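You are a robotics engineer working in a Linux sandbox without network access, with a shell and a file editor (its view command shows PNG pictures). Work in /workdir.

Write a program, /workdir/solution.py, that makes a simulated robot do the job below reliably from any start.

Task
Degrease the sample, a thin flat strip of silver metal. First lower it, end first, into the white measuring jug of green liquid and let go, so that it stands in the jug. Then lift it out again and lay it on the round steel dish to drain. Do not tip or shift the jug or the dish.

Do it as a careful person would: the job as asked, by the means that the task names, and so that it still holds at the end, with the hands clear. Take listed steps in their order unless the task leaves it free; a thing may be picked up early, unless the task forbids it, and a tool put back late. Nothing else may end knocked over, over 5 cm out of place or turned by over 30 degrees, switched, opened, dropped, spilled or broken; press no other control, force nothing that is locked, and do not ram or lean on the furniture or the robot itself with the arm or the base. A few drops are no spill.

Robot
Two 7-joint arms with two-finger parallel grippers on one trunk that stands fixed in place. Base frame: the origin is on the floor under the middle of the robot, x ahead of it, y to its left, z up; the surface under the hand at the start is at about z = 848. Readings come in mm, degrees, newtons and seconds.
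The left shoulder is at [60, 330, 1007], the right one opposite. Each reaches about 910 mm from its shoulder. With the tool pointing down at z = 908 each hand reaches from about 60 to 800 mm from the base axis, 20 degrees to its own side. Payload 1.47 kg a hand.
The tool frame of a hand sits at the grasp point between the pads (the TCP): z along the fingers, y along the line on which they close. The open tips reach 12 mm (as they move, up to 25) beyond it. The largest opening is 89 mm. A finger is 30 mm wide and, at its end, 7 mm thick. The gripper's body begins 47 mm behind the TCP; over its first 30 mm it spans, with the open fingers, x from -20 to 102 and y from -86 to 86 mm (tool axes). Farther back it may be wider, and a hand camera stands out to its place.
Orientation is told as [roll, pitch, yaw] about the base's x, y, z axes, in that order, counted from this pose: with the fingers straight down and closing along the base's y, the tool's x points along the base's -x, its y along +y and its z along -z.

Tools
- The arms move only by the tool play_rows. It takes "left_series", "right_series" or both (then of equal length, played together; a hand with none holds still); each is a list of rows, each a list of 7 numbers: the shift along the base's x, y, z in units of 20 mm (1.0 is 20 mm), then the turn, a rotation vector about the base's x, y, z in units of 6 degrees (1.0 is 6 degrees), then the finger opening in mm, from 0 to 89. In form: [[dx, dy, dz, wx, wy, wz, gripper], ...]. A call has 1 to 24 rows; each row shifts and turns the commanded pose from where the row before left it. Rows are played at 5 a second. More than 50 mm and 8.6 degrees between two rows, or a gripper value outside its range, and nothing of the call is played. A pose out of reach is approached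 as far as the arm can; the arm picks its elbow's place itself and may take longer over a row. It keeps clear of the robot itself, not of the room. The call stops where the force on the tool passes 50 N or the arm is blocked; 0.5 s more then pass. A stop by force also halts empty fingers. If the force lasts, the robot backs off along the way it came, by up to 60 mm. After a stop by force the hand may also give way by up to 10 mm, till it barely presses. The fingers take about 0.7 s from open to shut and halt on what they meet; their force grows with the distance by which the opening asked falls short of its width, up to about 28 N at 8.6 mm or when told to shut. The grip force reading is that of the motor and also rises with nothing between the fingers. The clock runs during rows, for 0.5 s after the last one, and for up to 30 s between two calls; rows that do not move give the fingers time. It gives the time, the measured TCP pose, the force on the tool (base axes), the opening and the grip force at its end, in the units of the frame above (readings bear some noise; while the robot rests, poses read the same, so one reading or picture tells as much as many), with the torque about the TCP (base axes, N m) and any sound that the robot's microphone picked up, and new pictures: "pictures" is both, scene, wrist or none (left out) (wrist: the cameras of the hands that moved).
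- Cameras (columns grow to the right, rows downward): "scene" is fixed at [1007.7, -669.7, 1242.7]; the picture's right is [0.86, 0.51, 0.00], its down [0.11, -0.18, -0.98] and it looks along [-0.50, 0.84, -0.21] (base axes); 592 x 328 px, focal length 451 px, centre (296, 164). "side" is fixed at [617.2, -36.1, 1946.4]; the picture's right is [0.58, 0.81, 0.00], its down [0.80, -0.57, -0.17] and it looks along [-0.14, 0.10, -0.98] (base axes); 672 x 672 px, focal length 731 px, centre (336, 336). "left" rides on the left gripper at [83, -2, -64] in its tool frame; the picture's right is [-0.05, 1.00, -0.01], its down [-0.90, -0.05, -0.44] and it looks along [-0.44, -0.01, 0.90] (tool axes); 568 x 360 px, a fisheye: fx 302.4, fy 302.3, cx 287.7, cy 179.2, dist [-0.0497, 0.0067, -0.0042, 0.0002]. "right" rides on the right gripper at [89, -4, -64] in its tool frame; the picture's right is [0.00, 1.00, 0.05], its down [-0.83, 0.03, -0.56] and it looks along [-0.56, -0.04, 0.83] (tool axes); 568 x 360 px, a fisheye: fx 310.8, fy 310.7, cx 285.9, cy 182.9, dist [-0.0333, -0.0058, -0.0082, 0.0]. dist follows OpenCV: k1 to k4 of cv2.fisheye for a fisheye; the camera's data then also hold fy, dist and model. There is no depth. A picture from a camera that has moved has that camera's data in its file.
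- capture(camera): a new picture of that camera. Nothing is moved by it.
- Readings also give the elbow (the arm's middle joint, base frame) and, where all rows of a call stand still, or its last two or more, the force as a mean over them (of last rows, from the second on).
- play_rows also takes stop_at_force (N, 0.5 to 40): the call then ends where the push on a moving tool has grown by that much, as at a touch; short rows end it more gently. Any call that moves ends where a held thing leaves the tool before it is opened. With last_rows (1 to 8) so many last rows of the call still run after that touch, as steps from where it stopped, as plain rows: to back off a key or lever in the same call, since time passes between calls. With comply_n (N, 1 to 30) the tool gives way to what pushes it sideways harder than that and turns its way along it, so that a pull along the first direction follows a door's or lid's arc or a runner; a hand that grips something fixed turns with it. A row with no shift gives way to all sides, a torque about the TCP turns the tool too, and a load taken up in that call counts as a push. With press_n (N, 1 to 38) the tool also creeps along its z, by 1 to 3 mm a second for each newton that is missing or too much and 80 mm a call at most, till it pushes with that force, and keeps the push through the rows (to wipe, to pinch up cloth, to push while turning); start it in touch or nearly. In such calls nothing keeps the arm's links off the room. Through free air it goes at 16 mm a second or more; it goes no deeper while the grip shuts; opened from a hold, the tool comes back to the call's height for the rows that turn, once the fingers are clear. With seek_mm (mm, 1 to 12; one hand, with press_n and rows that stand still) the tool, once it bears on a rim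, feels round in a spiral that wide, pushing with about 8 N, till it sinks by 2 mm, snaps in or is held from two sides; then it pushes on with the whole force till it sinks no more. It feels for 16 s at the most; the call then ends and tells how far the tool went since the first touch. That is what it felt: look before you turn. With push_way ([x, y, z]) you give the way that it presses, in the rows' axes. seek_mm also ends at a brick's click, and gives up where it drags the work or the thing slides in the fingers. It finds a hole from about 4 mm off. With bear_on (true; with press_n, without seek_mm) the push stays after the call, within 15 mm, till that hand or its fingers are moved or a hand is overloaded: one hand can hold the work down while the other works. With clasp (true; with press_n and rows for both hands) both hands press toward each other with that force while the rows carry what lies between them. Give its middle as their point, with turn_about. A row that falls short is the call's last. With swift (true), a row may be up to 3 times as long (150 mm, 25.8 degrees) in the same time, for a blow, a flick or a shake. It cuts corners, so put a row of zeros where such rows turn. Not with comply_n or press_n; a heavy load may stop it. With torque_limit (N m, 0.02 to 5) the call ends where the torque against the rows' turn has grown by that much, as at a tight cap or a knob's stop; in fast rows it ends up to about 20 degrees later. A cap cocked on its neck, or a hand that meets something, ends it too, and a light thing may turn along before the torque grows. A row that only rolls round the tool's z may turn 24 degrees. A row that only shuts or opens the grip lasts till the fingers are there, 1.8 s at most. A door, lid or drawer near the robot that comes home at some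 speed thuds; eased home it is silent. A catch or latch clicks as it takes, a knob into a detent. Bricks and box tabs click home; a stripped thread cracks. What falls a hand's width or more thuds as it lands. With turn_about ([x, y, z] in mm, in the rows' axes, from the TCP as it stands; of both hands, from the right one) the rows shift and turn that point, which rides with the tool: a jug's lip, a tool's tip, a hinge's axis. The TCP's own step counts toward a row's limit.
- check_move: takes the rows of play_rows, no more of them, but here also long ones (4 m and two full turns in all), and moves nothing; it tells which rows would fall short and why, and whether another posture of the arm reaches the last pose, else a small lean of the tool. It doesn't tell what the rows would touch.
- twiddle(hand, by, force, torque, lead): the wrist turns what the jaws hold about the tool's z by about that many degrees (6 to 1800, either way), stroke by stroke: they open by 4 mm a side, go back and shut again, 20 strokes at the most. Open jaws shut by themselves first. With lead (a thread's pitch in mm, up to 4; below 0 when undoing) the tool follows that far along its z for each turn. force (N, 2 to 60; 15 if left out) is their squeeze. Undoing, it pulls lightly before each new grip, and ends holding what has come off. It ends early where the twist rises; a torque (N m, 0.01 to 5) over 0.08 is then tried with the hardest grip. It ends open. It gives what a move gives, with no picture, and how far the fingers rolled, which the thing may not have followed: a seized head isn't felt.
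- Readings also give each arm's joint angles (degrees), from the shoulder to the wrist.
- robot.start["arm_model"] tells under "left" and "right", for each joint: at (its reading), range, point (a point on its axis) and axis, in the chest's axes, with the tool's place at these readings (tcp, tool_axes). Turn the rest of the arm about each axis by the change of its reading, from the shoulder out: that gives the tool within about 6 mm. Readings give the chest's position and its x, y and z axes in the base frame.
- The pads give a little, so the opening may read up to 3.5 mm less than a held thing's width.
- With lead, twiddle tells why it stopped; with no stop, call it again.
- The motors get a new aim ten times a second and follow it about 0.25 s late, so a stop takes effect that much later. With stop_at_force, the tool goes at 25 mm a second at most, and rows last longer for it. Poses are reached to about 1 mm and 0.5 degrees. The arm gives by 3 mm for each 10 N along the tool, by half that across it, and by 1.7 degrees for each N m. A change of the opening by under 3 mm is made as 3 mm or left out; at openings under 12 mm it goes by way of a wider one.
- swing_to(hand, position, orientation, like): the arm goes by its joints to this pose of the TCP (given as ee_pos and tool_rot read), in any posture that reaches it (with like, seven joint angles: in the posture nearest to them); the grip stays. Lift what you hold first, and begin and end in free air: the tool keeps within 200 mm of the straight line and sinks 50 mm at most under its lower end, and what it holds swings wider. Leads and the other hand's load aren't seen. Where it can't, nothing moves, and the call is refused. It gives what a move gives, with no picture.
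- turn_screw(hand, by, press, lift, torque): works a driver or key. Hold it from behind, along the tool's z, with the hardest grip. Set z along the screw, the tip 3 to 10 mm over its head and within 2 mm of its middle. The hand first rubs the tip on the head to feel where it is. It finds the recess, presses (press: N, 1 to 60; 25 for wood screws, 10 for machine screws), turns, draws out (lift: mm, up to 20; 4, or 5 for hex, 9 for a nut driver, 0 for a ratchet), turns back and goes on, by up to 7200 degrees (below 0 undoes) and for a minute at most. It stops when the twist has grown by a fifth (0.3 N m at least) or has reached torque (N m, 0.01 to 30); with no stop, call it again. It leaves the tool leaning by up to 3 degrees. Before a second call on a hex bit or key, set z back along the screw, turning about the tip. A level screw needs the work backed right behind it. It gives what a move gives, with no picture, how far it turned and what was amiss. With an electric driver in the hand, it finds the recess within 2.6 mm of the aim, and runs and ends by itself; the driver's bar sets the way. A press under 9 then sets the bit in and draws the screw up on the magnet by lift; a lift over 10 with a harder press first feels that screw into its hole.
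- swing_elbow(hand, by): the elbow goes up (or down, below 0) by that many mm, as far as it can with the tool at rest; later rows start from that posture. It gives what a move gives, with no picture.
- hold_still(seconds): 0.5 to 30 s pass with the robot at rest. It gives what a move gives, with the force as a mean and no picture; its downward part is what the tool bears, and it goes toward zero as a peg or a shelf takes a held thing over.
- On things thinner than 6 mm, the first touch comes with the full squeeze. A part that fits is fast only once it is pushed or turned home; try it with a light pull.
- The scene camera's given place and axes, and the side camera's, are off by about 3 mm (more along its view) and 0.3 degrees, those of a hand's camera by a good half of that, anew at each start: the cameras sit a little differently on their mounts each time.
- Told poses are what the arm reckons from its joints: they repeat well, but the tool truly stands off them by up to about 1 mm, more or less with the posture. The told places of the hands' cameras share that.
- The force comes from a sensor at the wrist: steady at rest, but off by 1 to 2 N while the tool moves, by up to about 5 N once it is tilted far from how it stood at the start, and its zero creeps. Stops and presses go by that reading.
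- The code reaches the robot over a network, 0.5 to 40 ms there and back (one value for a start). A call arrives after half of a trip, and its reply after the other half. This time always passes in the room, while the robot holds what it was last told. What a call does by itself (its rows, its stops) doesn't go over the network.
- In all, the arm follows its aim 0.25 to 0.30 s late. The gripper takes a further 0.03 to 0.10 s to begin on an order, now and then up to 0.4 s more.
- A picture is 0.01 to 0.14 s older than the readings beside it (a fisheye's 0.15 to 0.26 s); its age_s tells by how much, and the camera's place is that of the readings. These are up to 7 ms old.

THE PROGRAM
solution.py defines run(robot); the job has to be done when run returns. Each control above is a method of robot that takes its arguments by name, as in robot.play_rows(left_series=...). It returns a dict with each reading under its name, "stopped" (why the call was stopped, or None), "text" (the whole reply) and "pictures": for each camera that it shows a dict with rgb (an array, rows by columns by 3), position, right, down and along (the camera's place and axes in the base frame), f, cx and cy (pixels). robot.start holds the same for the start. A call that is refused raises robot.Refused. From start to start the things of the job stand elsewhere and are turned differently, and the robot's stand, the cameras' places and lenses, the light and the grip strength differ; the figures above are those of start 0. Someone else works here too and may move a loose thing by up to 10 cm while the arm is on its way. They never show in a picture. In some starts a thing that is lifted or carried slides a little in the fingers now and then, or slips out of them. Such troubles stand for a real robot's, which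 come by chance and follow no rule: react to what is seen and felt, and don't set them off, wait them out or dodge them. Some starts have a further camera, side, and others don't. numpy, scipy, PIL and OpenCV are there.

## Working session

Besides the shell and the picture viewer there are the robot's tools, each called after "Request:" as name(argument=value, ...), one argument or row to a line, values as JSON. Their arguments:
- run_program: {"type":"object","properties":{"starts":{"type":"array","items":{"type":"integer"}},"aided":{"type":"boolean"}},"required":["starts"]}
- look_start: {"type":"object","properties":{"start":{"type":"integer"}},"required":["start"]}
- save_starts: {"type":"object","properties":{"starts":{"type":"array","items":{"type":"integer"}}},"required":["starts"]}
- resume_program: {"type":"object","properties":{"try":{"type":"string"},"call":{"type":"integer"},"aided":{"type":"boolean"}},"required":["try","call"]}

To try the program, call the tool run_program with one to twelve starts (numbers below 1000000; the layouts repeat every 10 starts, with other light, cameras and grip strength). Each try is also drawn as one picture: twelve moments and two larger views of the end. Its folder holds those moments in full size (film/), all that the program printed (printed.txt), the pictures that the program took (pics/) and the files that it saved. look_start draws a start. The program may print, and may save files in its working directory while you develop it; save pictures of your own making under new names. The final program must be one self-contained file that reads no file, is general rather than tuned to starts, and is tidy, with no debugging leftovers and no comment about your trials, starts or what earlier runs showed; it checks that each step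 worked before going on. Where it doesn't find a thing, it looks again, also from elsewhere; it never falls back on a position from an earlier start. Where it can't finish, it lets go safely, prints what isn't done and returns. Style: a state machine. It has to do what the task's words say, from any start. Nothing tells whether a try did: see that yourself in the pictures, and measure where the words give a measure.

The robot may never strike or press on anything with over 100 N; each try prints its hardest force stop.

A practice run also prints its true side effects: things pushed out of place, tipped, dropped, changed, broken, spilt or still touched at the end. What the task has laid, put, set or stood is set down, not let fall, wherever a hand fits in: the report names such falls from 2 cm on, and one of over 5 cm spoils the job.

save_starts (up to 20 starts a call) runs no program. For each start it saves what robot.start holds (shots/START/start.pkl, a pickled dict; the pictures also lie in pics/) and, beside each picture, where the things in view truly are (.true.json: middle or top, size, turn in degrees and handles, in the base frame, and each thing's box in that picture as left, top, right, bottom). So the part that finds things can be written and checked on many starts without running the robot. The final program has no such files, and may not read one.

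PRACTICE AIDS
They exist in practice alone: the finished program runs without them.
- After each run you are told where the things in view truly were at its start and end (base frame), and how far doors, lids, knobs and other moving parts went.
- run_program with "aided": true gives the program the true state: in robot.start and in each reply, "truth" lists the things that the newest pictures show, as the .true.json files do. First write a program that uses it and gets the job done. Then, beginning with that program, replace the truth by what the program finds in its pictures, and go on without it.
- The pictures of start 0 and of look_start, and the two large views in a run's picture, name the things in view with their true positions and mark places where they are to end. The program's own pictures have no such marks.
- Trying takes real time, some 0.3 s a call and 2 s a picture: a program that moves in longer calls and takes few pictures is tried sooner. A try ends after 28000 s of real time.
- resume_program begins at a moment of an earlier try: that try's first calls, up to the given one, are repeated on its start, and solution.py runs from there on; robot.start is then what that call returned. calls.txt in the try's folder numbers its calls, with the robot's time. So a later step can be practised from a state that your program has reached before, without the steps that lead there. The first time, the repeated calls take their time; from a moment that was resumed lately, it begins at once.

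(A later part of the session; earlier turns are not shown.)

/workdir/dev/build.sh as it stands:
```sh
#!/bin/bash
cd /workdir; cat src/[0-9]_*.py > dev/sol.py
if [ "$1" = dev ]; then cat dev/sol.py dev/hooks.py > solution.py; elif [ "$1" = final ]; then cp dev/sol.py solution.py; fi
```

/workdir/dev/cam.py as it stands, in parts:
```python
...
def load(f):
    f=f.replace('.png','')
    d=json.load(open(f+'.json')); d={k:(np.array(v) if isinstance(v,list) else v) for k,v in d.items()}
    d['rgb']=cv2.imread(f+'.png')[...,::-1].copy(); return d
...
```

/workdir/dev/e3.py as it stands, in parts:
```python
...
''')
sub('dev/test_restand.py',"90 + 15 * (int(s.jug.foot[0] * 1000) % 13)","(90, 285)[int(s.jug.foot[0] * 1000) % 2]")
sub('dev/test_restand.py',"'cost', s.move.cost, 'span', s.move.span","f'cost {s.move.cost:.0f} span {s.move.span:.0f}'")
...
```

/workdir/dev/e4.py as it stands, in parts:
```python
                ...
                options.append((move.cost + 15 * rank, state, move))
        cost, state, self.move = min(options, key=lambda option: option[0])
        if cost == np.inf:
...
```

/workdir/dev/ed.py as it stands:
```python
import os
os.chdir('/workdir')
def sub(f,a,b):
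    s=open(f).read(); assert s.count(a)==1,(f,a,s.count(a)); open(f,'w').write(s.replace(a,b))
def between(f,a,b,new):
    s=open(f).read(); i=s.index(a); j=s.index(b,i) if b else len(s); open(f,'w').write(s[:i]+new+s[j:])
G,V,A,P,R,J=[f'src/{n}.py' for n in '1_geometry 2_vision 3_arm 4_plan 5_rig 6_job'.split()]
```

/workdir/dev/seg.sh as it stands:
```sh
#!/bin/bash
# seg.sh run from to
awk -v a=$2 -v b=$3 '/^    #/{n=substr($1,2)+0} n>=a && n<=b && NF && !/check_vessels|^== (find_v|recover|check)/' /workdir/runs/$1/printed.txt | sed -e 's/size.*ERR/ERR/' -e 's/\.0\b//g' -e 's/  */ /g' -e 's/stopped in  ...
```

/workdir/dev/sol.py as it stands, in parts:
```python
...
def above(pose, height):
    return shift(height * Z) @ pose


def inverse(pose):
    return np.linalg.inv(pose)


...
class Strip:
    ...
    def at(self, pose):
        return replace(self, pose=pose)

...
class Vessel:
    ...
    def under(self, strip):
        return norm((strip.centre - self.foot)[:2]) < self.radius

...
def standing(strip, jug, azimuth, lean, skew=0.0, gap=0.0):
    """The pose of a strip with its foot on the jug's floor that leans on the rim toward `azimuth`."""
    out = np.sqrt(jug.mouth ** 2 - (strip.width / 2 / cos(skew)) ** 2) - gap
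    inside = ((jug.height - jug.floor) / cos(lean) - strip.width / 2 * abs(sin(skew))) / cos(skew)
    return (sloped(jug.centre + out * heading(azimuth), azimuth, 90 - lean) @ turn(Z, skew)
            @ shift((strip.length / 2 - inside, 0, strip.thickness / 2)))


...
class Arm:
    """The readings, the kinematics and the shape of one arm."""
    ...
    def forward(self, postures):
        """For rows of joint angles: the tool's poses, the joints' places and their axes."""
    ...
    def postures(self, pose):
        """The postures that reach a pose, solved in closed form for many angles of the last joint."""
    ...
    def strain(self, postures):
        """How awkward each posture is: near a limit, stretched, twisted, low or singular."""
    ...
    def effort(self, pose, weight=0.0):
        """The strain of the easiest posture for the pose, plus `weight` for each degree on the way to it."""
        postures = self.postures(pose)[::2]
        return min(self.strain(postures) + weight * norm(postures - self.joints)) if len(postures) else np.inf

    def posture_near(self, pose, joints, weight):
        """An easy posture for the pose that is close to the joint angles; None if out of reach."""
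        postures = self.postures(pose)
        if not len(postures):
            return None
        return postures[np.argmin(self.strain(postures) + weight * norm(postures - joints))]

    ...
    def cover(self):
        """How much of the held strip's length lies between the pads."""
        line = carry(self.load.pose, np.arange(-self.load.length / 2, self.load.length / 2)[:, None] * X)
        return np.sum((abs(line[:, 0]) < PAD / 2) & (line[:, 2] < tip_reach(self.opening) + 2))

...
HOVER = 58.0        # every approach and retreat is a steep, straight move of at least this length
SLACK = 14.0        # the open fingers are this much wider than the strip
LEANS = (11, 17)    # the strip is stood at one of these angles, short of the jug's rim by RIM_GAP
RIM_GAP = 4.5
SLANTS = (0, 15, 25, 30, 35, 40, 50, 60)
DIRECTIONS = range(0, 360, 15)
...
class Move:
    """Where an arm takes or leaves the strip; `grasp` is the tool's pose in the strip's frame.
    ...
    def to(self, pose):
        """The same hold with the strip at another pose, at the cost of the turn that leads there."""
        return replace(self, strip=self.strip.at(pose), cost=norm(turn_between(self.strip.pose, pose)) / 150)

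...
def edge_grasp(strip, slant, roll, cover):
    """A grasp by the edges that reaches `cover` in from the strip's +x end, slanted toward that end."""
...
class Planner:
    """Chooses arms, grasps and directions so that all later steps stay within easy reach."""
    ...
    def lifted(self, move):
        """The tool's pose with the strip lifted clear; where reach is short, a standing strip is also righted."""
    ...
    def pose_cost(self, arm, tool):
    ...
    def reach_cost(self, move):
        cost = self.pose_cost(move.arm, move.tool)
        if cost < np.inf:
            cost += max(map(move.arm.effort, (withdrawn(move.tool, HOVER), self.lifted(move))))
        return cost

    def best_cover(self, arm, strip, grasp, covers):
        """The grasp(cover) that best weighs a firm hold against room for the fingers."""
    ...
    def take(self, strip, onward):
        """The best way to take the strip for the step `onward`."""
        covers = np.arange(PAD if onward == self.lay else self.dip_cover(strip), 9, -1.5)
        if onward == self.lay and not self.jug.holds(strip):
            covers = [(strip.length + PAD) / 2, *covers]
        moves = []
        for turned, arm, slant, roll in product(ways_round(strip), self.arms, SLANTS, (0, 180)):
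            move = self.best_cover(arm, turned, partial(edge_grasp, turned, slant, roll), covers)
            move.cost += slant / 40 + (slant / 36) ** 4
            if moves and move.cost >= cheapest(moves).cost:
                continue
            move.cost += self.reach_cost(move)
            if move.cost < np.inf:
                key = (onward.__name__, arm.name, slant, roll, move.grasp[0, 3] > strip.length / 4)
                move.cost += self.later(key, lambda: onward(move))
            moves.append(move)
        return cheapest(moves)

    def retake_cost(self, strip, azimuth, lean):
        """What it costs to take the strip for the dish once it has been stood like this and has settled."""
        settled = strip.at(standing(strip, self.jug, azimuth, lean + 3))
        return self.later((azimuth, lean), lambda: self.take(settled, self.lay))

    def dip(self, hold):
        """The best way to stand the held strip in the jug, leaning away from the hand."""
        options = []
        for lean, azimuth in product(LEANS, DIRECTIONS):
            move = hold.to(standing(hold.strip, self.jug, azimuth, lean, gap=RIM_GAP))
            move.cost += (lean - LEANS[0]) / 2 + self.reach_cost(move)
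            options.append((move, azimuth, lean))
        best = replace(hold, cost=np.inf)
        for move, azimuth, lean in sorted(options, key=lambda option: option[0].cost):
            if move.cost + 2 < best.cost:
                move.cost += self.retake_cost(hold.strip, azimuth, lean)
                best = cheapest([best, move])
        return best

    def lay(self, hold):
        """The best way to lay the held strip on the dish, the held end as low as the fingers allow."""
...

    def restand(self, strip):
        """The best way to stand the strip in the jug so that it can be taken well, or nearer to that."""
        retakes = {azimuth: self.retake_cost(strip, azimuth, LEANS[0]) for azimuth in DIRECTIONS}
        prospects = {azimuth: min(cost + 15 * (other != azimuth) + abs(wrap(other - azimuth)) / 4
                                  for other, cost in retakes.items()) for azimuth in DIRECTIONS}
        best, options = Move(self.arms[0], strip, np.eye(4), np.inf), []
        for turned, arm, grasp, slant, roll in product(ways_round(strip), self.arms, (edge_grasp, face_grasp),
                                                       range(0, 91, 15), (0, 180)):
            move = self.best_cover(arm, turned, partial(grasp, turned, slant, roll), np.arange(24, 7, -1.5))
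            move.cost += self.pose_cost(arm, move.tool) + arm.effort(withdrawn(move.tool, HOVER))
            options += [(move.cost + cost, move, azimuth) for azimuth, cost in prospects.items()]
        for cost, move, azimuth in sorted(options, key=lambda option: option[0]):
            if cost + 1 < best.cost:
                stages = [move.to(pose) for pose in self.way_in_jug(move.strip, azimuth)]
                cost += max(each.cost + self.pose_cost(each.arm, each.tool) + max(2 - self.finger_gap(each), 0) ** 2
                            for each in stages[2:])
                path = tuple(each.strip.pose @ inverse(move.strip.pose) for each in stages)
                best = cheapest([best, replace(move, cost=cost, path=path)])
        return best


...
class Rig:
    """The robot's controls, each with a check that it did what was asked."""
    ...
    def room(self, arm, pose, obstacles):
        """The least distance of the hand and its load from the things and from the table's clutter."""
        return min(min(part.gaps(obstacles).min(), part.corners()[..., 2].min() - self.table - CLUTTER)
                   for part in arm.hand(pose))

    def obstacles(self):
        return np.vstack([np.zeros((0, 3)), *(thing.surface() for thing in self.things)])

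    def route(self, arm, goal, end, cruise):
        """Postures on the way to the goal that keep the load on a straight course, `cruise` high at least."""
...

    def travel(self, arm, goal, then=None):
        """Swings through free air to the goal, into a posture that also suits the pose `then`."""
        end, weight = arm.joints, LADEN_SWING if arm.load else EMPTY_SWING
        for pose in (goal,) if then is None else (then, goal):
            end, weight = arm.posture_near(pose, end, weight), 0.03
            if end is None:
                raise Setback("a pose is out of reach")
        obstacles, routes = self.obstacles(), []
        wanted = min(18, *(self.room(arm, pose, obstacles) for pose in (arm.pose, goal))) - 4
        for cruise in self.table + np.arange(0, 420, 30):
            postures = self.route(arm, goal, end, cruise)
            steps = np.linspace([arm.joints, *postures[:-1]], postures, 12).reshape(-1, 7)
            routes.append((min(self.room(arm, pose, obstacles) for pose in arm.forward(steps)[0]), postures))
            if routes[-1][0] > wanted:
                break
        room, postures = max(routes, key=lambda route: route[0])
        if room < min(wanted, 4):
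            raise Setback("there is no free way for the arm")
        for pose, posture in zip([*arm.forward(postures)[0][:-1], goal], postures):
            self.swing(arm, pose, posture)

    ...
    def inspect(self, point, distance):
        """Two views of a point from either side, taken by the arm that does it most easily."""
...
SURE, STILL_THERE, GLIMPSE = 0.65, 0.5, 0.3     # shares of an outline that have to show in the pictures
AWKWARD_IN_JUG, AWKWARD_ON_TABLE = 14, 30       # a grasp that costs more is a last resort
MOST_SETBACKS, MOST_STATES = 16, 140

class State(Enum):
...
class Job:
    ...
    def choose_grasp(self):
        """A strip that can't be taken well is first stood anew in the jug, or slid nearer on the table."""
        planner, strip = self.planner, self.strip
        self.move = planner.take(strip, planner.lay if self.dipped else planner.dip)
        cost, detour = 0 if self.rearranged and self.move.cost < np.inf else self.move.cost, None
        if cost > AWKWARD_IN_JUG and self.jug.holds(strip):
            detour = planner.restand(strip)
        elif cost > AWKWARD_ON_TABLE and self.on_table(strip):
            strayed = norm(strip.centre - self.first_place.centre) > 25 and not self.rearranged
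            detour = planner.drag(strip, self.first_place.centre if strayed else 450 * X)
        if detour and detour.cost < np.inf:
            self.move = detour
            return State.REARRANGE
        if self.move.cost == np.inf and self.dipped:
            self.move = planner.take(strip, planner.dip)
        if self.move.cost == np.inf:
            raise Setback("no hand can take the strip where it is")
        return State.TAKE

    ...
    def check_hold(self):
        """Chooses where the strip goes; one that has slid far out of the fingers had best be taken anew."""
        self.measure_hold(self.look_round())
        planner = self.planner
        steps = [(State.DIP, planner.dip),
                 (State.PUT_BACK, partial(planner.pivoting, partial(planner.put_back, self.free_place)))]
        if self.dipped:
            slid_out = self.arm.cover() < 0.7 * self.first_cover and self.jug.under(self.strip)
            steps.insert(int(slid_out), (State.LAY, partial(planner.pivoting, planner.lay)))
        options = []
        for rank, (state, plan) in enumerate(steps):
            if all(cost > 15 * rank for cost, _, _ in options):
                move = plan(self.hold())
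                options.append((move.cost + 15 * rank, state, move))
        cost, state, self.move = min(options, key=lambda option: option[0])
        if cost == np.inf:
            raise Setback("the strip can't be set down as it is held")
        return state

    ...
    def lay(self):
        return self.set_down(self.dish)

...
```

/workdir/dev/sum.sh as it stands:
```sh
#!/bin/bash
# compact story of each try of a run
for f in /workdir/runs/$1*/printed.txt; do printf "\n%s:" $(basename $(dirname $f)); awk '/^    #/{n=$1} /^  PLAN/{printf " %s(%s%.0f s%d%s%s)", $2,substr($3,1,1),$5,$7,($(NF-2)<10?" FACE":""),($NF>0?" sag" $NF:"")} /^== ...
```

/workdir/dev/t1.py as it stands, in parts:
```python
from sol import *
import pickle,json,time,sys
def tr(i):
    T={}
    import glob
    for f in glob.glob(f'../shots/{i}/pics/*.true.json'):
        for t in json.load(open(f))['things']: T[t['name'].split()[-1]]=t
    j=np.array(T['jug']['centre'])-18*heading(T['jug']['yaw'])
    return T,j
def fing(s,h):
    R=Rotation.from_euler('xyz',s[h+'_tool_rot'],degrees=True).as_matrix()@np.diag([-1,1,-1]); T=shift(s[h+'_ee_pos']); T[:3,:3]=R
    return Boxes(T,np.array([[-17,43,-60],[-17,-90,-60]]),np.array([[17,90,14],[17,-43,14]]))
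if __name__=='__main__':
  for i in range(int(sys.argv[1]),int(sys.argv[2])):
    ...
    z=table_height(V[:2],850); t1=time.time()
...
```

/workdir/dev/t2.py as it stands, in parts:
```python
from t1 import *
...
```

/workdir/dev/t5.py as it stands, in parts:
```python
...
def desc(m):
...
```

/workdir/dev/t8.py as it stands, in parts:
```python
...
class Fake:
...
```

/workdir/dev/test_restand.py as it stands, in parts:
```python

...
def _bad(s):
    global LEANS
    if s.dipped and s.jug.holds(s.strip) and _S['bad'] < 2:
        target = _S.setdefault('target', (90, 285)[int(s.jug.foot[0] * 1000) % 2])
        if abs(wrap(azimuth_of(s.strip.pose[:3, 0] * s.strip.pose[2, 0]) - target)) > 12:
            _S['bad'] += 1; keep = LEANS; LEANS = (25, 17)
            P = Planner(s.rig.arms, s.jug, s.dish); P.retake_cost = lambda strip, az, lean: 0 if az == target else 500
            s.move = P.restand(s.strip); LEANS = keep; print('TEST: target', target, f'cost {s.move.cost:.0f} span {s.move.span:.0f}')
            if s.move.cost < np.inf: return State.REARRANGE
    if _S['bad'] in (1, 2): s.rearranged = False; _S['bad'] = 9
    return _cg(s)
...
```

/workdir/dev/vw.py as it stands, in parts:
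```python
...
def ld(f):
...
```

```bash
cd /workdir; bash dev/sum.sh 014 850
```

```text
014_start174: take(r14 s0) #30 TAKE: GONE; take(r14 s0) dip(r14 s-1) #82 TEST: target 90 cost 26 span 40; rearrange #106 TEST: target 90 cost 43 span 40; rearrange take(l999 s0) restand(r27 s0) rearrange #151 FIND_STRIP: there is no free way for the arm; #151 FIND_STRIP: there is no free way for the arm; #151 FIND_STRIP: there is no free way for the arm; #151 FIND_STRIP: there is no free way for the arm; #151 FIND_STRIP: there is no free way for the arm; #151 FIND_STRIP: there is no free way for the arm; #151 FIND_STRIP: there is no free way for the arm; #151 FIND_STRIP: there is no free way for the arm; #151 FIND_STRIP: there is no free way for the arm; #151 FIND_STRIP: there is no free way for the arm; #151 FIND_STRIP: there is no free way for the arm; #151 FIND_STRIP: there is no free way for the arm; #151 FIND_STRIP: there is no free way for the a

014_start178: take(l9 s0) #33 TAKE: GONE; take(l999 s0) drag(r2 s30) rearrange take(l10 s0) dip(l9 s1) #118 TEST: target 285 cost 28 span 40; rearrange #129 REARRANGE: GONE; #141 TEST: target 285 cost 27 span 40; rearrange take(l999 s0) restand(r41 s90 FACE) rearrange #180 !! moved jug [787, -87, 914] -> [787, -85, 914]; take(l8 s25) lay(l2 s22) #243 Done: ; 243 calls 370.8 s cpu 71;

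014_start183: take(r5 s0) #31 TAKE: GONE; take(r5 s0) #60 TAKE: slipped; take(r6 s0) dip(r6 s0) #110 TEST: target 285 cost 22 span 40; rearrange #137 TEST: target 285 cost 26 span 6; rearrange take(l999 s0) restand(r28 s90 FACE) rearrange take(r4 s15) lay(r2 s13) #234 Done: ; 234 calls 350.8 s cpu 72;

014_start184: take(r15 s0) dip(r999 s0) lay(r0 s0) put_back take(r21 s0) dip(r19 s0) lay(r0 s0) put_back take(r21 s0) dip(r19 s0) lay(r0 s0) put_back take(r22 s0) dip(r20 s0) lay(r0 s0) put_back take(r20 s0) dip(r20 s0) lay(r0 s0) put_back #225 PUT_BACK: slipped; take(r21 s0) dip(r20 s0) lay(r0 s0) put_back take(r20 s0) dip(r19 s0) lay(r0 s0) put_back take(r21 s0) #337 TAKE: slipped; take(r21 s0) dip(r20 s0) lay(r0 s0) put_back take(r22 s0) dip(r20 s1) lay(r0 s1) put_back take(r22 s0) dip(r20 s0) lay(r0 s0) put_back #458 PUT_BACK: slipped; take(r21 s0) #484 TAKE: slipped; take(r24 s0) dip(r21 s0) lay(r0 s0) put_back take(r20 s0) dip(r18 s3) lay(r0 s3) put_back take(r21 s0) dip(r19 s0) lay(r0 s0) put_back take(r22 s0) #640 TAKE: slipped; take(r19 s0) dip(r18 s3) lay(r0 s3) put_back #673 PUT_BACK: slipped; take(r21 s0) #689 TAKE: GONE; take(r21 s0) #717
```

```bash
cd /workdir; bash dev/seg.sh 014_start184 24 52 | grep -v "drift\|offset_of" | sed 's/F\[[^]]*\]//' | cut -c1-135 | tail -16; bash dev/sum.sh 014_start184 5000 | tail -c 200; echo; bash dev/seg.sh 014_start184 925 950 | sed 's/F\[[^]]*\]//' | cut -c1-115 | tail -8;  bash dev/seg.sh 014_start174 148 152 | head -6 | cut -c1-120
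```

```text
== take #28 t=39 cpu=21
 #29 50s play_ r [497.9 -306. 961.4]  g52.9/0.1 bar [536, -274, 853] y52 t0 
 #30 51s swing r [571.5 -228.1 933.5]  g52.9/0.1 dq 1 bar [536, -274, 853] y52 t0 
 #31 54s play_ r [571.4 -227.4 908.6]  g52.9/0.1 bar [536, -274, 853] y52 t0 
 #34 57s play_ r [573.5 -229.2 884.9]  g52.9/0.1 bar [536, -274, 853] y52 t0 
 #37 61s play_ r [572.5 -229.1 873.4]  g52.9/0.1 bar [536, -274, 853] y52 t0 STOP
 #38 62s play_ r [572.3 -229.1 875.4]  g52.9/0.2 bar [536, -274, 853] y52 t0 
 #39 63s play_ r [572.3 -229.1 875.3]  g40/22.4 bar [536, -274, 853] y52 t0 rel [-57.7 -0.4 22.3] 
 #40 65s play_ r [572.6 -228.6 887.7]  g40/22.7 bar [536, -274, 866] y52 t0 rel [-58.3 -0.2 21.7] 
 #41 66s play_ r [571.9 -229.4 933.1]  g40/22.7 bar [535, -275, 911] y52 t0 rel [-58.7 -0.3 22.1] 
 SEE measure_hold v06 sup 0.88 [0.81, 0.83, 0.98, 0] strip [535.3 -275.2 911.4] az 51.4 tilt 0.2 ERR [0.3 -0.2 0.4] (yaw 52 tilt 0)
 PLAN dip right cost 999 slant -0 roll 180 g [58.6 0. 21.8] az 51 rise -0.1 tool [571.9 -229.4 933.1] span 40 sag 0
 PLAN pivoting right cost 0.1 slant -0 roll 180 g [58.6 0. 21.8] az 51 rise -0 tool [571.9 -229.6 875.2] span 40 sag 0
== put_back #46 t=67 cpu=25
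 #47 72s swing r [572.3 -229.7 1042.7]  g40/22.6 dq 4 bar [535, -275, 1018] y52 t2 rel [-58.7 -0.8 24.7] 
 SEE measure_hold v09 sup 0.82 [0.8, 0.79, 0.88, 0] strip [535.6 -275.3 1018.6] az 51.4 tilt 2.5 ERR [0.6 -0.3 0.6] (yaw 52 tilt 2)
(r19 s0) lay(r0 s0) put_back take(r21 s0) #900 TAKE: slipped; take(r21 s0) #927 TAKE: slipped; #943 Not done: standing the strip in the jug, and laying the strip on the d; 943 calls 1389.5 s cpu 430;

 #936 1380s swing r [565.1 -179.7 958.4]  g54.1/0.1 dq 2 bar [613, -199, 853] y57 t0 
 #939 1383s swing r [571.2 -208.7 958.6]  g54.1/0.3 dq 1 bar [613, -199, 853] y57 t0 
 #940 1385s swing r [578.4 -237.5 958.2]  g54.1/0 dq 13 bar [613, -199, 853] y57 t0 
 SEE strip_near v238 sup 0.97 [0.99, 0.95] strip [612.7 -200. 853.2] az 56.4 tilt 0 ERR [-0.3 -1. 0.2] (yaw 57 tilt
== finish #942 t=1386 cpu=430
 #943 1390s swing r [334.5 -361.4 1219.9]  g54.1/0 dq 45 bar [613, -199, 853] y57 t0 
Not done: standing the strip in the jug, and laying the strip on the dish.
END 943 calls 1389.5 s cpu 430
 #148 236s play_ r [848. -151.4 1005. ] F[0.8 0. -3.6] g40/22 bar [853, -153, 933] y2 t78 rel [-69.5 1.3 19.4] 
 #149 238s play_ r [848. -151.9 995.6] F[1.1 -0.3 -1.2] g40/22 bar [853, -153, 923] y1 t78 rel [-70.2 0.8 19.4] STOP
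 #150 240s play_ r [848. -151.9 995.6] F[0.9 -0.2 -1. ] g53.6/0.1 bar [855, -153, 923] y0 t76 
 #151 242s play_ r [848.3 -151.7 1053.3] F[0.6 -0.3 -1.1] g53.6/0 bar [855, -153, 923] y0 t76 
== find_strip #151 t=242 cpu=55
FIND_STRIP: there is no free way for the arm
```

```bash
cd /workdir/dev; cat > t13.py <<'E'
from vw import *
from t5 import desc
d=ld('014_start184/v06')
start=pickle.load(open('../shots/4/start.pkl','rb'))
arms=[Arm(n,start) for n in ('left','right')]; a=arms[1]
print(d['jug'],d['dish'])
P=Planner(arms,d['jug'],d['dish']); s=d['thing']
hold=Move(a,s,inverse(s.pose)@d['tool'])
for lean in (11,17):
  for az in range(-45,76,15):
    m=hold.to(standing(s,P.jug,az,lean,gap=RIM_GAP)); st=s.at(standing(s,P.jug,az,lean+3))
    o=''
    for sl in (25,30,35,40,50):
        g=min((P.best_cover(a,st,partial(edge_grasp,st,sl,r),np.arange(30,9,-1.5)) for r in (0,180)),key=P.reach_cost)
        o+=f' | s{sl} {g.cost:.0f}+{P.pose_cost(a,g.tool):.1f}+{a.effort(above(g.tool,HOVER)):.1f}/{a.effort(P.lifted(g)):.1f}'
    print(lean,az,f'{P.reach_cost(m):.1f}',o)
for sl in (0,15,25,30,35,40,50): print(sl,[desc(P.lay(Move(x,st,edge_grasp(st,sl,0,26))))[:75] for x in arms])
E
OMP_NUM_THREADS=1 python t13.py
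```

```text
Jug(foot=array([ 827. , -152.8,  850.4]), radius=np.float64(47.55880131499911), height=np.float64(111.80871400414571), wall=3.0, floor=np.float64(3.963233442916592), taper=0.85, handle=34) Dish(foot=array([833.1, 113.4, 850.4]), radius=np.float64(75.01047483905334), height=np.float64(42.74349682162449), wall=2.5, floor=np.float64(14.00195530328996), taper=0.86)
11 -45 inf  | s25 5+inf+inf/inf | s30 4+inf+inf/inf | s35 4+inf+inf/inf | s40 4+inf+inf/inf | s50 3+inf+inf/inf
11 -30 inf  | s25 5+0.4+1.1/0.3 | s30 5+1.0+3.8/0.4 | s35 4+3.5+inf/0.9 | s40 4+inf+inf/2.9 | s50 3+inf+inf/inf
11 -15 inf  | s25 5+0.1+0.2/1.0 | s30 5+0.2+0.5/0.1 | s35 4+0.6+2.1/0.1 | s40 4+2.7+inf/0.3 | s50 3+inf+inf/4.8
11 0 inf  | s25 5+0.1+0.1/0.3 | s30 5+0.1+0.2/1.3 | s35 4+0.2+0.7/0.1 | s40 4+0.9+4.4/0.1 | s50 3+inf+inf/1.6
11 15 inf  | s25 5+0.0+0.0/0.2 | s30 5+0.0+0.1/0.9 | s35 4+0.1+0.5/0.0 | s40 4+0.7+3.3/0.0 | s50 3+inf+inf/1.8
11 30 inf  | s25 5+0.1+0.1/0.3 | s30 5+0.3+0.4/0.2 | s35 4+0.2+0.8/0.1 | s40 4+1.2+5.7/0.1 | s50 3+inf+inf/1.8
11 45 inf  | s25 5+0.2+0.3/1.6 | s30 4+0.3+0.8/0.2 | s35 4+0.8+3.3/0.2 | s40 4+3.8+inf/0.5 | s50 3+inf+inf/inf
11 60 inf  | s25 5+0.8+2.4/0.4 | s30 5+2.0+inf/0.8 | s35 4+inf+inf/2.2 | s40 4+inf+inf/inf | s50 3+inf+inf/inf
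11 75 inf  | s25 5+inf+inf/inf | s30 5+inf+inf/inf | s35 4+inf+inf/inf | s40 4+inf+inf/inf | s50 3+inf+inf/inf
17 -45 3.0  | s25 9+inf+inf/inf | s30 8+inf+inf/inf | s35 7+inf+inf/inf | s40 6+inf+inf/inf | s50 5+inf+inf/inf
17 -30 1.6  | s25 9+1.3+4.9/0.2 | s30 8+4.6+inf/0.3 | s35 7+inf+inf/0.6 | s40 6+inf+inf/1.7 | s50 5+inf+inf/inf
17 -15 1.5  | s25 9+0.2+0.6/0.2 | s30 8+0.7+2.9/0.1 | s35 7+3.6+inf/0.1 | s40 6+inf+inf/0.2 | s50 5+inf+inf/2.1
17 0 1.2  | s25 9+0.3+0.5/0.2 | s30 8+0.3+1.0/0.1 | s35 7+1.9+inf/0.2 | s40 6+inf+inf/0.3 | s50 5+inf+inf/0.9
17 15 1.1  | s25 9+0.1+0.1/1.3 | s30 8+0.2+0.7/0.0 | s35 7+1.0+5.0/0.0 | s40 6+inf+inf/0.5 | s50 5+inf+inf/1.2
17 30 1.3  | s25 9+0.1+0.3/0.1 | s30 8+0.3+1.2/0.1 | s35 7+2.0+inf/0.2 | s40 6+inf+inf/0.2 | s50 5+inf+inf/0.9
17 45 1.5  | s25 9+0.3+1.0/0.2 | s30 8+1.0+4.4/0.2 | s35 7+5.2+inf/0.2 | s40 6+inf+inf/0.3 | s50 5+inf+inf/3.7
17 60 1.7  | s25 9+2.5+inf/0.4 | s30 8+inf+inf/0.6 | s35 7+inf+inf/1.4 | s40 6+inf+inf/4.5 | s50 5+inf+inf/inf
17 75 7.4  | s25 9+inf+inf/inf | s30 8+inf+inf/inf | s35 7+inf+inf/inf | s40 6+inf+inf/inf | s50 5+inf+inf/inf
0 ['INF', 'INF']
15 ['left cost 3.3 slant 15 roll 0 gx 61 az 150 rise -10.6 tooltilt 26 strain 0.', 'INF']
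25 ['left cost 3.6 slant 25 roll 0 gx 64 az 150 rise -7.6 tooltilt 33 strain 0.0', 'INF']
30 ['left cost 3.8 slant 30 roll 0 gx 65 az 150 rise -5.6 tooltilt 36 strain 0.0', 'right cost 13.9 slant 30 roll 0 gx 65 az -150 rise -5.6 tooltilt 36 strain ']
35 ['left cost 1.7 slant 35 roll 0 gx 65 az 165 rise 18.2 tooltilt 17 strain 0.1', 'right cost 7.1 slant 35 roll 0 gx 65 az -150 rise -4.1 tooltilt 39 strain 1']
40 ['left cost 1.5 slant 40 roll 0 gx 66 az 150 rise 19.2 tooltilt 21 strain 0.1', 'right cost 5.3 slant 40 roll 0 gx 66 az -150 rise -3.1 tooltilt 43 strain 0']
50 ['left cost 1.6 slant 50 roll 0 gx 67 az 150 rise 21.2 tooltilt 29 strain 0.0', 'right cost 4.9 slant 50 roll 0 gx 67 az -150 rise -0.6 tooltilt 51 strain 0']
```

```bash
cd /workdir/dev; ls ../runs/014_start174/*.pkl | sed -n '28,40p' | xargs -n1 basename | tr '\n' ' '; cat > t14.py <<'E'
from vw import *
from t8 import Fake
import sol
print(ld('014_start184/v06')['thing'].size)
fs=sorted(glob.glob('../runs/014_start174/v*_check_vessels.pkl')); d=ld(fs[-1])
start=pickle.load(open('../shots/4/start.pkl','rb'))
rig=Rig(Fake(start)); a=rig.arms[1]; jug,dish,s=d['jug'],d['dish'],d['strip']; rig.table=jug.foot[2]
rig.things=[jug,dish,s,replace(jug,height=140)]; rig.make_room_for=lambda a:None
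Q=a.postures(d['tool']); print(d['tool'],len(Q))
def trav(arm,goal):
    end=arm.posture_near(goal,arm.joints,.003); ob=rig.obstacles(); print('from',arm.joints,'to',end,rig.room(arm,arm.pose,ob),rig.room(arm,goal,ob)); o=[]
    for cruise in rig.table+np.arange(0,420,60):
        p=rig.route(arm,goal,end,cruise); steps=np.linspace([arm.joints,*p[:-1]],p,12).reshape(-1,7)
        o.append(round(min(rig.room(arm,x,ob) for x in arm.forward(steps)[0])))
    print('   ',o); raise Setback
rig.travel=trav
for q in Q[np.argsort(a.strain(Q))][:24:5]:
    a.joints,a.pose,a.opening=q,d['tool'],54
    try: rig.inspect(s.centre+40*Z,210)
    except Setback: pass
E
OMP_NUM_THREADS=1 python t14.py
```

```text
v28_offset_of.pkl v29_check_vessels.pkl v30_check_vessels.pkl v31_check_vessels.pkl v32_check_vessels.pkl v33_check_vessels.pkl v34_check_vessels.pkl v35_check_vessels.pkl v36_check_vessels.pkl v37_check_vessels.pkl v38_check_vessels.pkl v39_check_vessels.pkl v40_check_vessels.pkl [137.6  40.    6. ]
[[   0.2    0.     1.   848.3]
 [   0.    -1.     0.  -151.7]
 [   1.     0.    -0.2 1053.3]
 [   0.     0.     0.     1. ]] 107
from [ 44.1  51.  -42.1  85.7  16.7 -21.7  18. ] to [ 35.2  32.7 -22.5  72.8 -12.3  44.4  15. ] 30.255165477196737 45.14519157590899
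    [19, 19, 19, 19, 30, 30, 30]
from [ 45.8  52.1 -46.5  86.4  10.2 -21.4  27. ] to [ 35.2  32.7 -22.5  72.8 -12.3  44.4  15. ] 30.255165477196737 45.14519157590899
    [14, 14, 14, 14, 30, 30, 30]
from [ 40.8  49.5 -34.1  84.1  27.1 -22.5   3. ] to [ 35.2  32.7 -22.5  72.8 -12.3  44.4  15. ] 30.255165477196737 45.14519157590899
    [27, 27, 27, 27, 30, 30, 30]
from [ 48.   54.1 -53.4  86.7  -0.8 -21.2  42. ] to [ 35.2  32.7 -22.5  72.8 -12.3  44.4  15. ] 30.255165477196737 45.14519157590899
    [13, 13, 13, 13, 30, 30, 30]
from [ 49.1  55.4 -57.4  86.5  -7.4 -21.3  51. ] to [ 35.2  32.7 -22.5  72.8 -12.3  44.4  15. ] 30.255165477196737 45.14519157590899
    [13, 13, 13, 13, 30, 30, 30]
```

```bash
cd /workdir; cat > solution.py <<'E'
def run(robot):
    print({k:v for k,v in robot.start.items() if 'right_j' in k}, list(robot.start))
E
grep -h "SEE strip_near" runs/01[1-4]_*/printed.txt | grep -o "size \[[^]]*\]" | awk '{print $2}' | tr -d '[' | uniq | tr '\n' ' '; echo; grep -h "fit_handle" runs/01[1-4]_*/printed.txt | sed 's/.*ERR//; s/\] yaw.*//' | awk '{print $NF}' | tr '\n' ' '
```

```text
139.6 138. 139.4 139.7 138.1 138.7 137.8 139.3 139.1 140.5 138.8 139.6 140.4 138.2 138.3 137.7 141.7 138.6 138.9 139.7 137. 139.6 138.6 139.6 137.6 
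0. 0.1 -0. 1.8 1.2 -0.2 0.4 -0.1 -0.2 0.4 0.6 0.6 0. -0.1 0.7 0.5 0.5 0.5 0.9 0.5 -0. -0.2 0.5 0.8 -0.4 -0.1 2.2 
```

Request:
resume_program(
  try="014_start174",
  call=151,
  aided=true,
)

```text
start 174: the program ran to its end; ended at 242 s after 0 calls; force stops 0; side effects: none; picture: runs/015_start174/film.png
truly, at the start (base frame, mm): marked flat bar middle [536.0, -274.0, 853.0], turned 52.0 degrees; measuring jug middle [842.0, -142.0, 905.0], turned 35.0 degrees; steel parts dish middle [833.0, 115.0, 871.0], turned -155.0 degrees
truly, at the end (base frame, mm): marked flat bar middle [855.0, -153.0, 923.0], turned 0.0 degrees; measuring jug middle [844.0, -141.0, 905.0], turned 34.0 degrees; steel parts dish middle [833.0, 115.0, 871.0], turned -155.0 degrees; wire brush middle [870.0, -249.0, 870.0], turned 14.0 degrees; sanding block middle [675.0, -354.0, 865.0], turned -21.0 degrees
{'right_joint angles': [-5.2, 83.6, 102.7, 58.4, 21.8, -59.0, -114.6]} ['stopped', 'text', 'time', 'left_ee_pos', 'left_tool_rot', 'left_wrist_force', 'left_ft_torque', 'left_grip_width', 'left_finger_force', 'left_joint angles', 'left_elbow', 'right_ee_pos', 'right_tool_rot', 'right_wrist_force', 'right_ft_torque', 'right_grip_width', 'right_finger_force', 'right_joint angles', 'right_elbow', "right joints allow a turn about the tool's z of", 'chest position', 'chest axes', 'truth', 'pictures', 'arm_model']
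```

```bash
cd /workdir/dev; sed -i 's/^for q in Q.*/for q in [np.array([-5.2, 83.6, 102.7, 58.4, 21.8, -59.0, -114.6])]:/; s/    print(.   .,o); raise Setback/    print(o); print(p); print([round(rig.room(arm,x,ob)) for x in arm.forward(steps)[0]]); raise Setback/' t14.py; OMP_NUM_THREADS=1 python t14.py | tail -9; cd ..; bash dev/seg.sh 014_start174 128 148 | grep "#\|PLAN" | sed 's/F\[[^]]*\]//; s/bar.*//' | tr '\n' ';'
```

```text
 [   1.     0.    -0.2 1053.3]
 [   0.     0.     0.     1. ]] 107
from [  -5.2   83.6  102.7   58.4   21.8  -59.  -114.6] to [ 24.1  31.4  -6.3  72.2 -24.3  46.3  21. ] 30.255165477196737 45.14519157590899
[-38, -38, -38, -38, -16, -4, -17]
[[ 47.1  43.3 -48.1  72.9  34.4  -1.6  -3. ]
 [-36.9  53.   77.2  74.6   4.9  20.2 -66. ]
 [ 23.1  32.   -3.3  47.8 -20.9  68.8  12. ]
 [ 24.1  31.4  -6.3  72.2 -24.3  46.3  21. ]]
[31, 180, 183, 188, 36, 113, 156, 175, 38, 50, 127, 163, 12, 0, 100, 150, -6, -9, 80, 137, -13, -17, 70, 124, -7, -17, 70, 111, 14, -7, 80, 97, 50, 1, 99, 84, 60, 52, 121, 71, 108, 115, 151, 58, 180, 183, 188, 45]
 #128 196s swing r [753. -132.8 1051.6]  g53.6/0.1 dq 1 ; #131 199s swing r [767.2 -191.9 1050.4]  g53.6/0.1 dq 0 ;== choose_grasp #133 t=200 cpu=45; PLAN take left cost 999 slant -0 roll 0 g [71.3 0. 18.3] az 59 rise 63.2 tool [843.4 -126.6 988.1] span 40 sag 0; PLAN restand right cost 27.4 slant -0 roll 180 g [71.3 0. 18.3] az 59 rise 63.2 tool [843.4 -126.6 988.1] span 40 sag 0;== rearrange #133 t=200 cpu=55; #134 213s play_ r [767.3 -192.4 1050.2]  g53.6/0.1 ; #135 214s swing r [843.4 -127. 1047.2]  g53.6/0.1 dq 0 ; #136 217s play_ r [843.3 -126.8 1019.4]  g53.6/0 ; #139 220s play_ r [843.2 -126.3 997.3]  g53.6/0.1 ; #142 223s play_ r [843.4 -126.5 988.4]  g53.6/0 ; #143 225s play_ r [843.4 -126.4 988.3]  g40/21.7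 ; #144 226s play_ r [833. -143. 998.]  g40/21.8 ; #145 228s play_ r [821.6 -163.8 1001.1]  g40/21.4 ; #146 230s play_ r [809.6 -181.3 1000.6]  g40/22.4 ; #147 231s play_ r [818.1 -168. 1002.7]  g40/21.6 ; #148 236s play_ r [848. -151.4 1005. ]  g40/22 ;
```

```bash
cd /workdir/dev; cat > e5.py <<'E'
from ed import *
sub(R,'''    def travel(self''','''    def routes(self, arm, goal, end):
        """Ever higher routes to the goal; the last ones raise the whole arm at the shoulder."""
        for cruise in self.table + np.arange(0, 420, 30):
            yield self.route(arm, goal, end, cruise)
        blends = np.linspace(arm.joints, end, int(abs(end - arm.joints).max() / 40) + 2)
        for angle in (10, 20, 30):
            yield np.array([*(blends - angle * np.eye(7)[1]), end])

    def travel(self''')
sub(R,'''        for cruise in self.table + np.arange(0, 420, 30):
            postures = self.route(arm, goal, end, cruise)
''','''        for postures in self.routes(arm, goal, end):
''')
sub(P,"LEANS = (11, 17)    # the strip is stood at one of these angles, short of the jug's rim by RIM_GAP\nRIM_GAP = 4.5\n","RIM_GAP = 4.5       # the strip is stood this far short of the jug's rim, leaning by one of LEANS\nLEANS = (11, 13, 16, 20)\n")
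sub(P,"move.cost += self.retake_cost(hold.strip, azimuth, lean)","move.cost += min(self.retake_cost(hold.strip, azimuth, lean), 25)")
between(J,"        steps = [(State.DIP, planner.dip),","        cost, state, self.move = min",'''        slid_out = self.arm.cover() < 0.7 * self.first_cover and self.jug.under(self.strip)
        steps = [(15 * (self.dipped and not slid_out), State.DIP, planner.dip),
                 (60, State.PUT_BACK, partial(planner.pivoting, partial(planner.put_back, self.free_place)))]
        if self.dipped:
            steps.append((25 * slid_out, State.LAY, partial(planner.pivoting, planner.lay)))
        options = []
        for reluctance, state, plan in sorted(steps, key=lambda step: step[0]):
            if all(cost > reluctance for cost, _, _ in options):
                move = plan(self.hold())
                options.append((move.cost + reluctance, state, move))
''')
E
python e5.py; cd ..; bash dev/build.sh dev; cd dev; sed -i 's/for cruise in rig.table+np.arange(0,420,60):/for p in rig.routes(arm,goal,end):/; s/p=rig.route(arm,goal,end,cruise); //; s/ print(p); print(.*; raise/ raise/' t14.py;  OMP_NUM_THREADS=1 python t14.py | tail -1; OMP_NUM_THREADS=1 python t8.py 0 10
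```

```text
[-38, -38, -38, -38, -38, -38, -38, -38, -16, -8, -4, -27, -17, -4, 31, 31, 31]
0: r7s0(159) l4s30(103) 30s | 1: l6s0(127) l3s25(150) 29s | 2: l5s0(128) l2s15(120) 13s | 3: r5s0(135) r2s15(111) 11s | 4: r14s0(125) r11s35(162) 15s | 5: r10s0(120) r7s25(146) 20s | 6: l10s0(125) r7s30(112) 28s | 7: l5s0(128) l2s15(138) 14s | 8: l8s0(192) r2s15(101) 6s | 9: l5s0(87) l2s15(82) 18s
```

```bash
cd /workdir/dev; cat > e6.py <<'E'
from ed import *
sub(P,"slant / 40 + (slant / 36) ** 4","slant / 40 + (slant / 26) ** 3")
sub(P,'''    def restand(self, strip):
        """The best way to stand the strip in the jug so that it can be taken well, or nearer to that."""
        retakes = {azimuth: self.retake_cost(strip, azimuth, LEANS[0]) for azimuth in DIRECTIONS}
''','''    def restand(self, strip, limit):
        """The best way to stand the strip in the jug so that taking it costs under `limit`, or nearer to that."""
        best, options = Move(self.arms[0], strip, np.eye(4), np.inf), []
        retakes = {azimuth: self.retake_cost(strip, azimuth, LEANS[0]) for azimuth in DIRECTIONS}
        if min(retakes.values()) >= limit:
            return best
''')
sub(P,'''        best, options = Move(self.arms[0], strip, np.eye(4), np.inf), []
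        for turned''','''        for turned''')
between(J,"AWKWARD_IN_JUG, ","MOST_SETBACKS,","AWKWARD_IN_JUG, AWKWARD_ON_TABLE = 11, 35       # grasps that cost more call for a better place\n")
sub(J,"planner.restand(strip)","planner.restand(strip, cost - (8 if self.dipped else 13))")
sub('dev/test_restand.py',"P.restand(s.strip)","P.restand(s.strip, 999)")
E
python e6.py; cd ..; bash dev/build.sh dev
```

```text
(no output)
```

Request:
run_program(
  starts=[141,145,148,174,184,190,192,196,197,199],
  aided=true,
)

```text
start 141: the program ran to its end; ended at 203 s after 122 calls; force stops 0; side effects: none; picture: runs/016_start141/film.png
truly, at the start (base frame, mm): marked flat bar middle [389.0, -45.0, 854.0], turned 72.0 degrees; measuring jug middle [614.0, -153.0, 906.0], turned 3.0 degrees; steel parts dish middle [748.0, 98.0, 872.0], turned -62.0 degrees
truly, at the end (base frame, mm): marked flat bar middle [759.0, 78.0, 885.0], turned -61.0 degrees; measuring jug middle [615.0, -153.0, 906.0], turned 3.0 degrees; steel parts dish middle [748.0, 98.0, 872.0], turned -62.0 degrees; sanding block middle [596.0, -283.0, 866.0], turned -94.0 degrees

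start 145: the program ran to its end; ended at 536 s after 305 calls; force stops 0; side effects: none; picture: runs/016_start145/film.png
truly, at the start (base frame, mm): marked flat bar middle [601.0, -205.0, 851.0], turned -53.0 degrees; measuring jug middle [729.0, 66.0, 903.0], turned 48.0 degrees; steel parts dish middle [852.0, -44.0, 869.0], turned 177.0 degrees
truly, at the end (base frame, mm): marked flat bar middle [729.0, 75.0, 922.0], turned -133.0 degrees; measuring jug middle [729.0, 64.0, 903.0], turned 49.0 degrees; steel parts dish middle [852.0, -44.0, 869.0], turned 177.0 degrees
truly, parts that move: lift table pump handle turns from 0 (shut) to 40 (open) degrees: 0 at the start, 0 to 0 on the way, 0 at the end

start 148: the program ran to its end; ended at 190 s after 123 calls; force stops 0; side effects: none; picture: runs/016_start148/film.png
truly, at the start (base frame, mm): marked flat bar middle [732.0, 144.0, 861.0], turned -151.0 degrees; measuring jug middle [788.0, -86.0, 914.0], turned 143.0 degrees; steel parts dish middle [606.0, 11.0, 879.0], turned -49.0 degrees
truly, at the end (base frame, mm): marked flat bar middle [619.0, 9.0, 891.0], turned -1.0 degrees; measuring jug middle [788.0, -86.0, 914.0], turned 143.0 degrees; steel parts dish middle [606.0, 11.0, 879.0], turned -49.0 degrees; lift table pump handle middle [279.0, -407.0, 795.0], turned to 0.0 degrees (shut 0.0, open 40.0)
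truly, parts that move: lift table pump handle turns from 0 (shut) to 40 (open) degrees: 0 at the start, 0 to 0 on the way, 0 at the end

start 174: the program ran to its end; ended at 204 s after 128 calls; force stops 0; side effects: none; picture: runs/016_start174/film.png
truly, at the start (base frame, mm): marked flat bar middle [536.0, -274.0, 853.0], turned 52.0 degrees; measuring jug middle [842.0, -142.0, 905.0], turned 35.0 degrees; steel parts dish middle [833.0, 115.0, 871.0], turned -155.0 degrees
truly, at the end (base frame, mm): marked flat bar middle [825.0, 109.0, 882.0], turned -149.0 degrees; measuring jug middle [843.0, -142.0, 905.0], turned 35.0 degrees; steel parts dish middle [835.0, 113.0, 871.0], turned -153.0 degrees

start 184: the program ran to its end; ended at 211 s after 134 calls; force stops 0; side effects: none; picture: runs/016_start184/film.png
truly, at the start (base frame, mm): marked flat bar middle [536.0, -274.0, 853.0], turned 52.0 degrees; measuring jug middle [842.0, -142.0, 905.0], turned 35.0 degrees; steel parts dish middle [833.0, 115.0, 871.0], turned -155.0 degrees
truly, at the end (base frame, mm): marked flat bar middle [824.0, 111.0, 882.0], turned -150.0 degrees; measuring jug middle [843.0, -142.0, 905.0], turned 35.0 degrees; steel parts dish middle [834.0, 115.0, 871.0], turned -155.0 degrees

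start 190: the program ran to its end; ended at 241 s after 140 calls; force stops 0; side effects: none; picture: runs/016_start190/film.png
truly, at the start (base frame, mm): marked flat bar middle [425.0, -7.0, 851.0], turned -1.0 degrees; measuring jug middle [638.0, -18.0, 903.0], turned 27.0 degrees; steel parts dish middle [794.0, 86.0, 869.0], turned 111.0 degrees
truly, at the end (base frame, mm): marked flat bar middle [780.0, 93.0, 881.0], turned -31.0 degrees; measuring jug middle [638.0, -18.0, 903.0], turned 27.0 degrees; steel parts dish middle [794.0, 86.0, 869.0], turned 111.0 degrees; sanding block middle [570.0, -299.0, 863.0], turned -78.0 degrees

start 192: the program ran to its end; ended at 169 s after 112 calls; force stops 0; side effects: none; picture: runs/016_start192/film.png
truly, at the start (base frame, mm): marked flat bar middle [357.0, -94.0, 855.0], turned 26.0 degrees; measuring jug middle [721.0, 56.0, 908.0], turned -26.0 degrees; steel parts dish middle [575.0, 172.0, 873.0], turned -21.0 degrees
truly, at the end (base frame, mm): marked flat bar middle [591.0, 177.0, 885.0], turned 15.0 degrees; measuring jug middle [721.0, 56.0, 908.0], turned -25.0 degrees; steel parts dish middle [575.0, 172.0, 873.0], turned -21.0 degrees; sanding block middle [562.0, -245.0, 867.0], turned 0.0 degrees

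start 196: the program ran to its end; ended at 203 s after 117 calls; force stops 0; side effects: none; picture: runs/016_start196/film.png
truly, at the start (base frame, mm): marked flat bar middle [422.0, -134.0, 852.0], turned -147.0 degrees; measuring jug middle [645.0, -226.0, 904.0], turned -51.0 degrees; steel parts dish middle [853.0, -7.0, 870.0], turned -33.0 degrees
truly, at the end (base frame, mm): marked flat bar middle [869.0, 2.0, 882.0], turned -150.0 degrees; measuring jug middle [645.0, -226.0, 904.0], turned -51.0 degrees; steel parts dish middle [853.0, -7.0, 870.0], turned -33.0 degrees

start 197: the program ran to its end; ended at 225 s after 138 calls; force stops 0; side effects: none; picture: runs/016_start197/film.png
truly, at the start (base frame, mm): marked flat bar middle [482.0, -85.0, 849.0], turned 175.0 degrees; measuring jug middle [650.0, -162.0, 901.0], turned -125.0 degrees; steel parts dish middle [740.0, 180.0, 867.0], turned -174.0 degrees; sanding block middle [553.0, -254.0, 861.0], turned -92.0 degrees
truly, at the end (base frame, mm): marked flat bar middle [753.0, 194.0, 879.0], turned 45.0 degrees; measuring jug middle [651.0, -162.0, 901.0], turned -125.0 degrees; steel parts dish middle [740.0, 180.0, 867.0], turned -174.0 degrees; sanding block middle [553.0, -254.0, 861.0], turned -92.0 degrees

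start 199: the program ran to its end; ended at 240 s after 139 calls; force stops 0; side effects: none; picture: runs/016_start199/film.png
truly, at the start (base frame, mm): marked flat bar middle [508.0, -116.0, 849.0], turned -145.0 degrees; measuring jug middle [614.0, 33.0, 901.0], turned -24.0 degrees; steel parts dish middle [736.0, 262.0, 867.0], turned 0.0 degrees; sanding block middle [609.0, -182.0, 861.0], turned -95.0 degrees
truly, at the end (base frame, mm): marked flat bar middle [728.0, 255.0, 878.0], turned -134.0 degrees; measuring jug middle [614.0, 33.0, 901.0], turned -24.0 degrees; steel parts dish middle [736.0, 262.0, 867.0], turned 0.0 degrees
```

```bash
cd /workdir; bash dev/sum.sh 016 600
```

```text
016_start141: take(l6 s0) dip(l12 s-1) take(l10 s0) lay(l6 s4) #122 Done: ; 122 calls 203.1 s cpu 66;

016_start145: take(r10 s0) #34 TAKE: GONE; take(r10 s0) dip(r11 s0) take(r6 s25) dip(r8 s29) take(r7 s25) #147 !! moved jug [729, 67, 903] -> [729, 64, 903]; #148 TAKE: slipped; #302 The strip is nowhere to be seen.; #305 Not done: laying the strip on the dish.; 305 calls 535.6 s cpu 205;

016_start148: take(l9 s0) dip(l10 s0) take(r3 s0) lay(r2 s2) #123 Done: ; 123 calls 189.8 s cpu 43;

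016_start174: take(r16 s0) dip(r16 s-1) take(r14 s35) restand(l999 s-180) lay(r9 s35) #88 LAY: slid; lay(r13 s87 sag40) #115 !! moved dish [833, 115, 871] -> [834, 115, 873]; #116 !! moved dish [834, 115, 873] -> [835, 113, 872]; #128 Done: ; 128 calls 203.9 s cpu 70;

016_start184: take(r18 s0) dip(r18 s0) take(r16 s35) restand(l999 s-180) lay(r7 s37) #95 LAY: slid; lay(r13 s81 sag40) #123 !! moved dish [835, 115, 873] -> [834, 114, 871]; #134 Done: ; 134 calls 210.8 s cpu 76;

016_start190: take(r7 s0) #33 TAKE: GONE; take(r6 s0) dip(r8 s0) take(l4 s25) lay(l3 s23) #140 Done: ; 140 calls 241 s cpu 90;

016_start192: take(l5 s0) dip(l6 s0) take(l3 s15) lay(l2 s14) #112 Done: ; 112 calls 168.8 s cpu 49;

016_start196: take(l11 s0) dip(l11 s2) take(r9 s25) lay(r6 s25) #117 Done: ; 117 calls 203.3 s cpu 65;

016_start197: take(l6 s0) #31 TAKE: GONE; take(l6 s0) dip(l10 s-2) take(l6 s0) lay(l4 s1) #138 Done: ; 138 calls 225.2 s cpu 72;

016_start199: take(l7 s0) #33 TAKE: GONE; take(l7 s0) dip(l7 s0) take(l3 s15) lay(l2 s14) #139 Done: ; 139 calls 240.4 s cpu 87;
```

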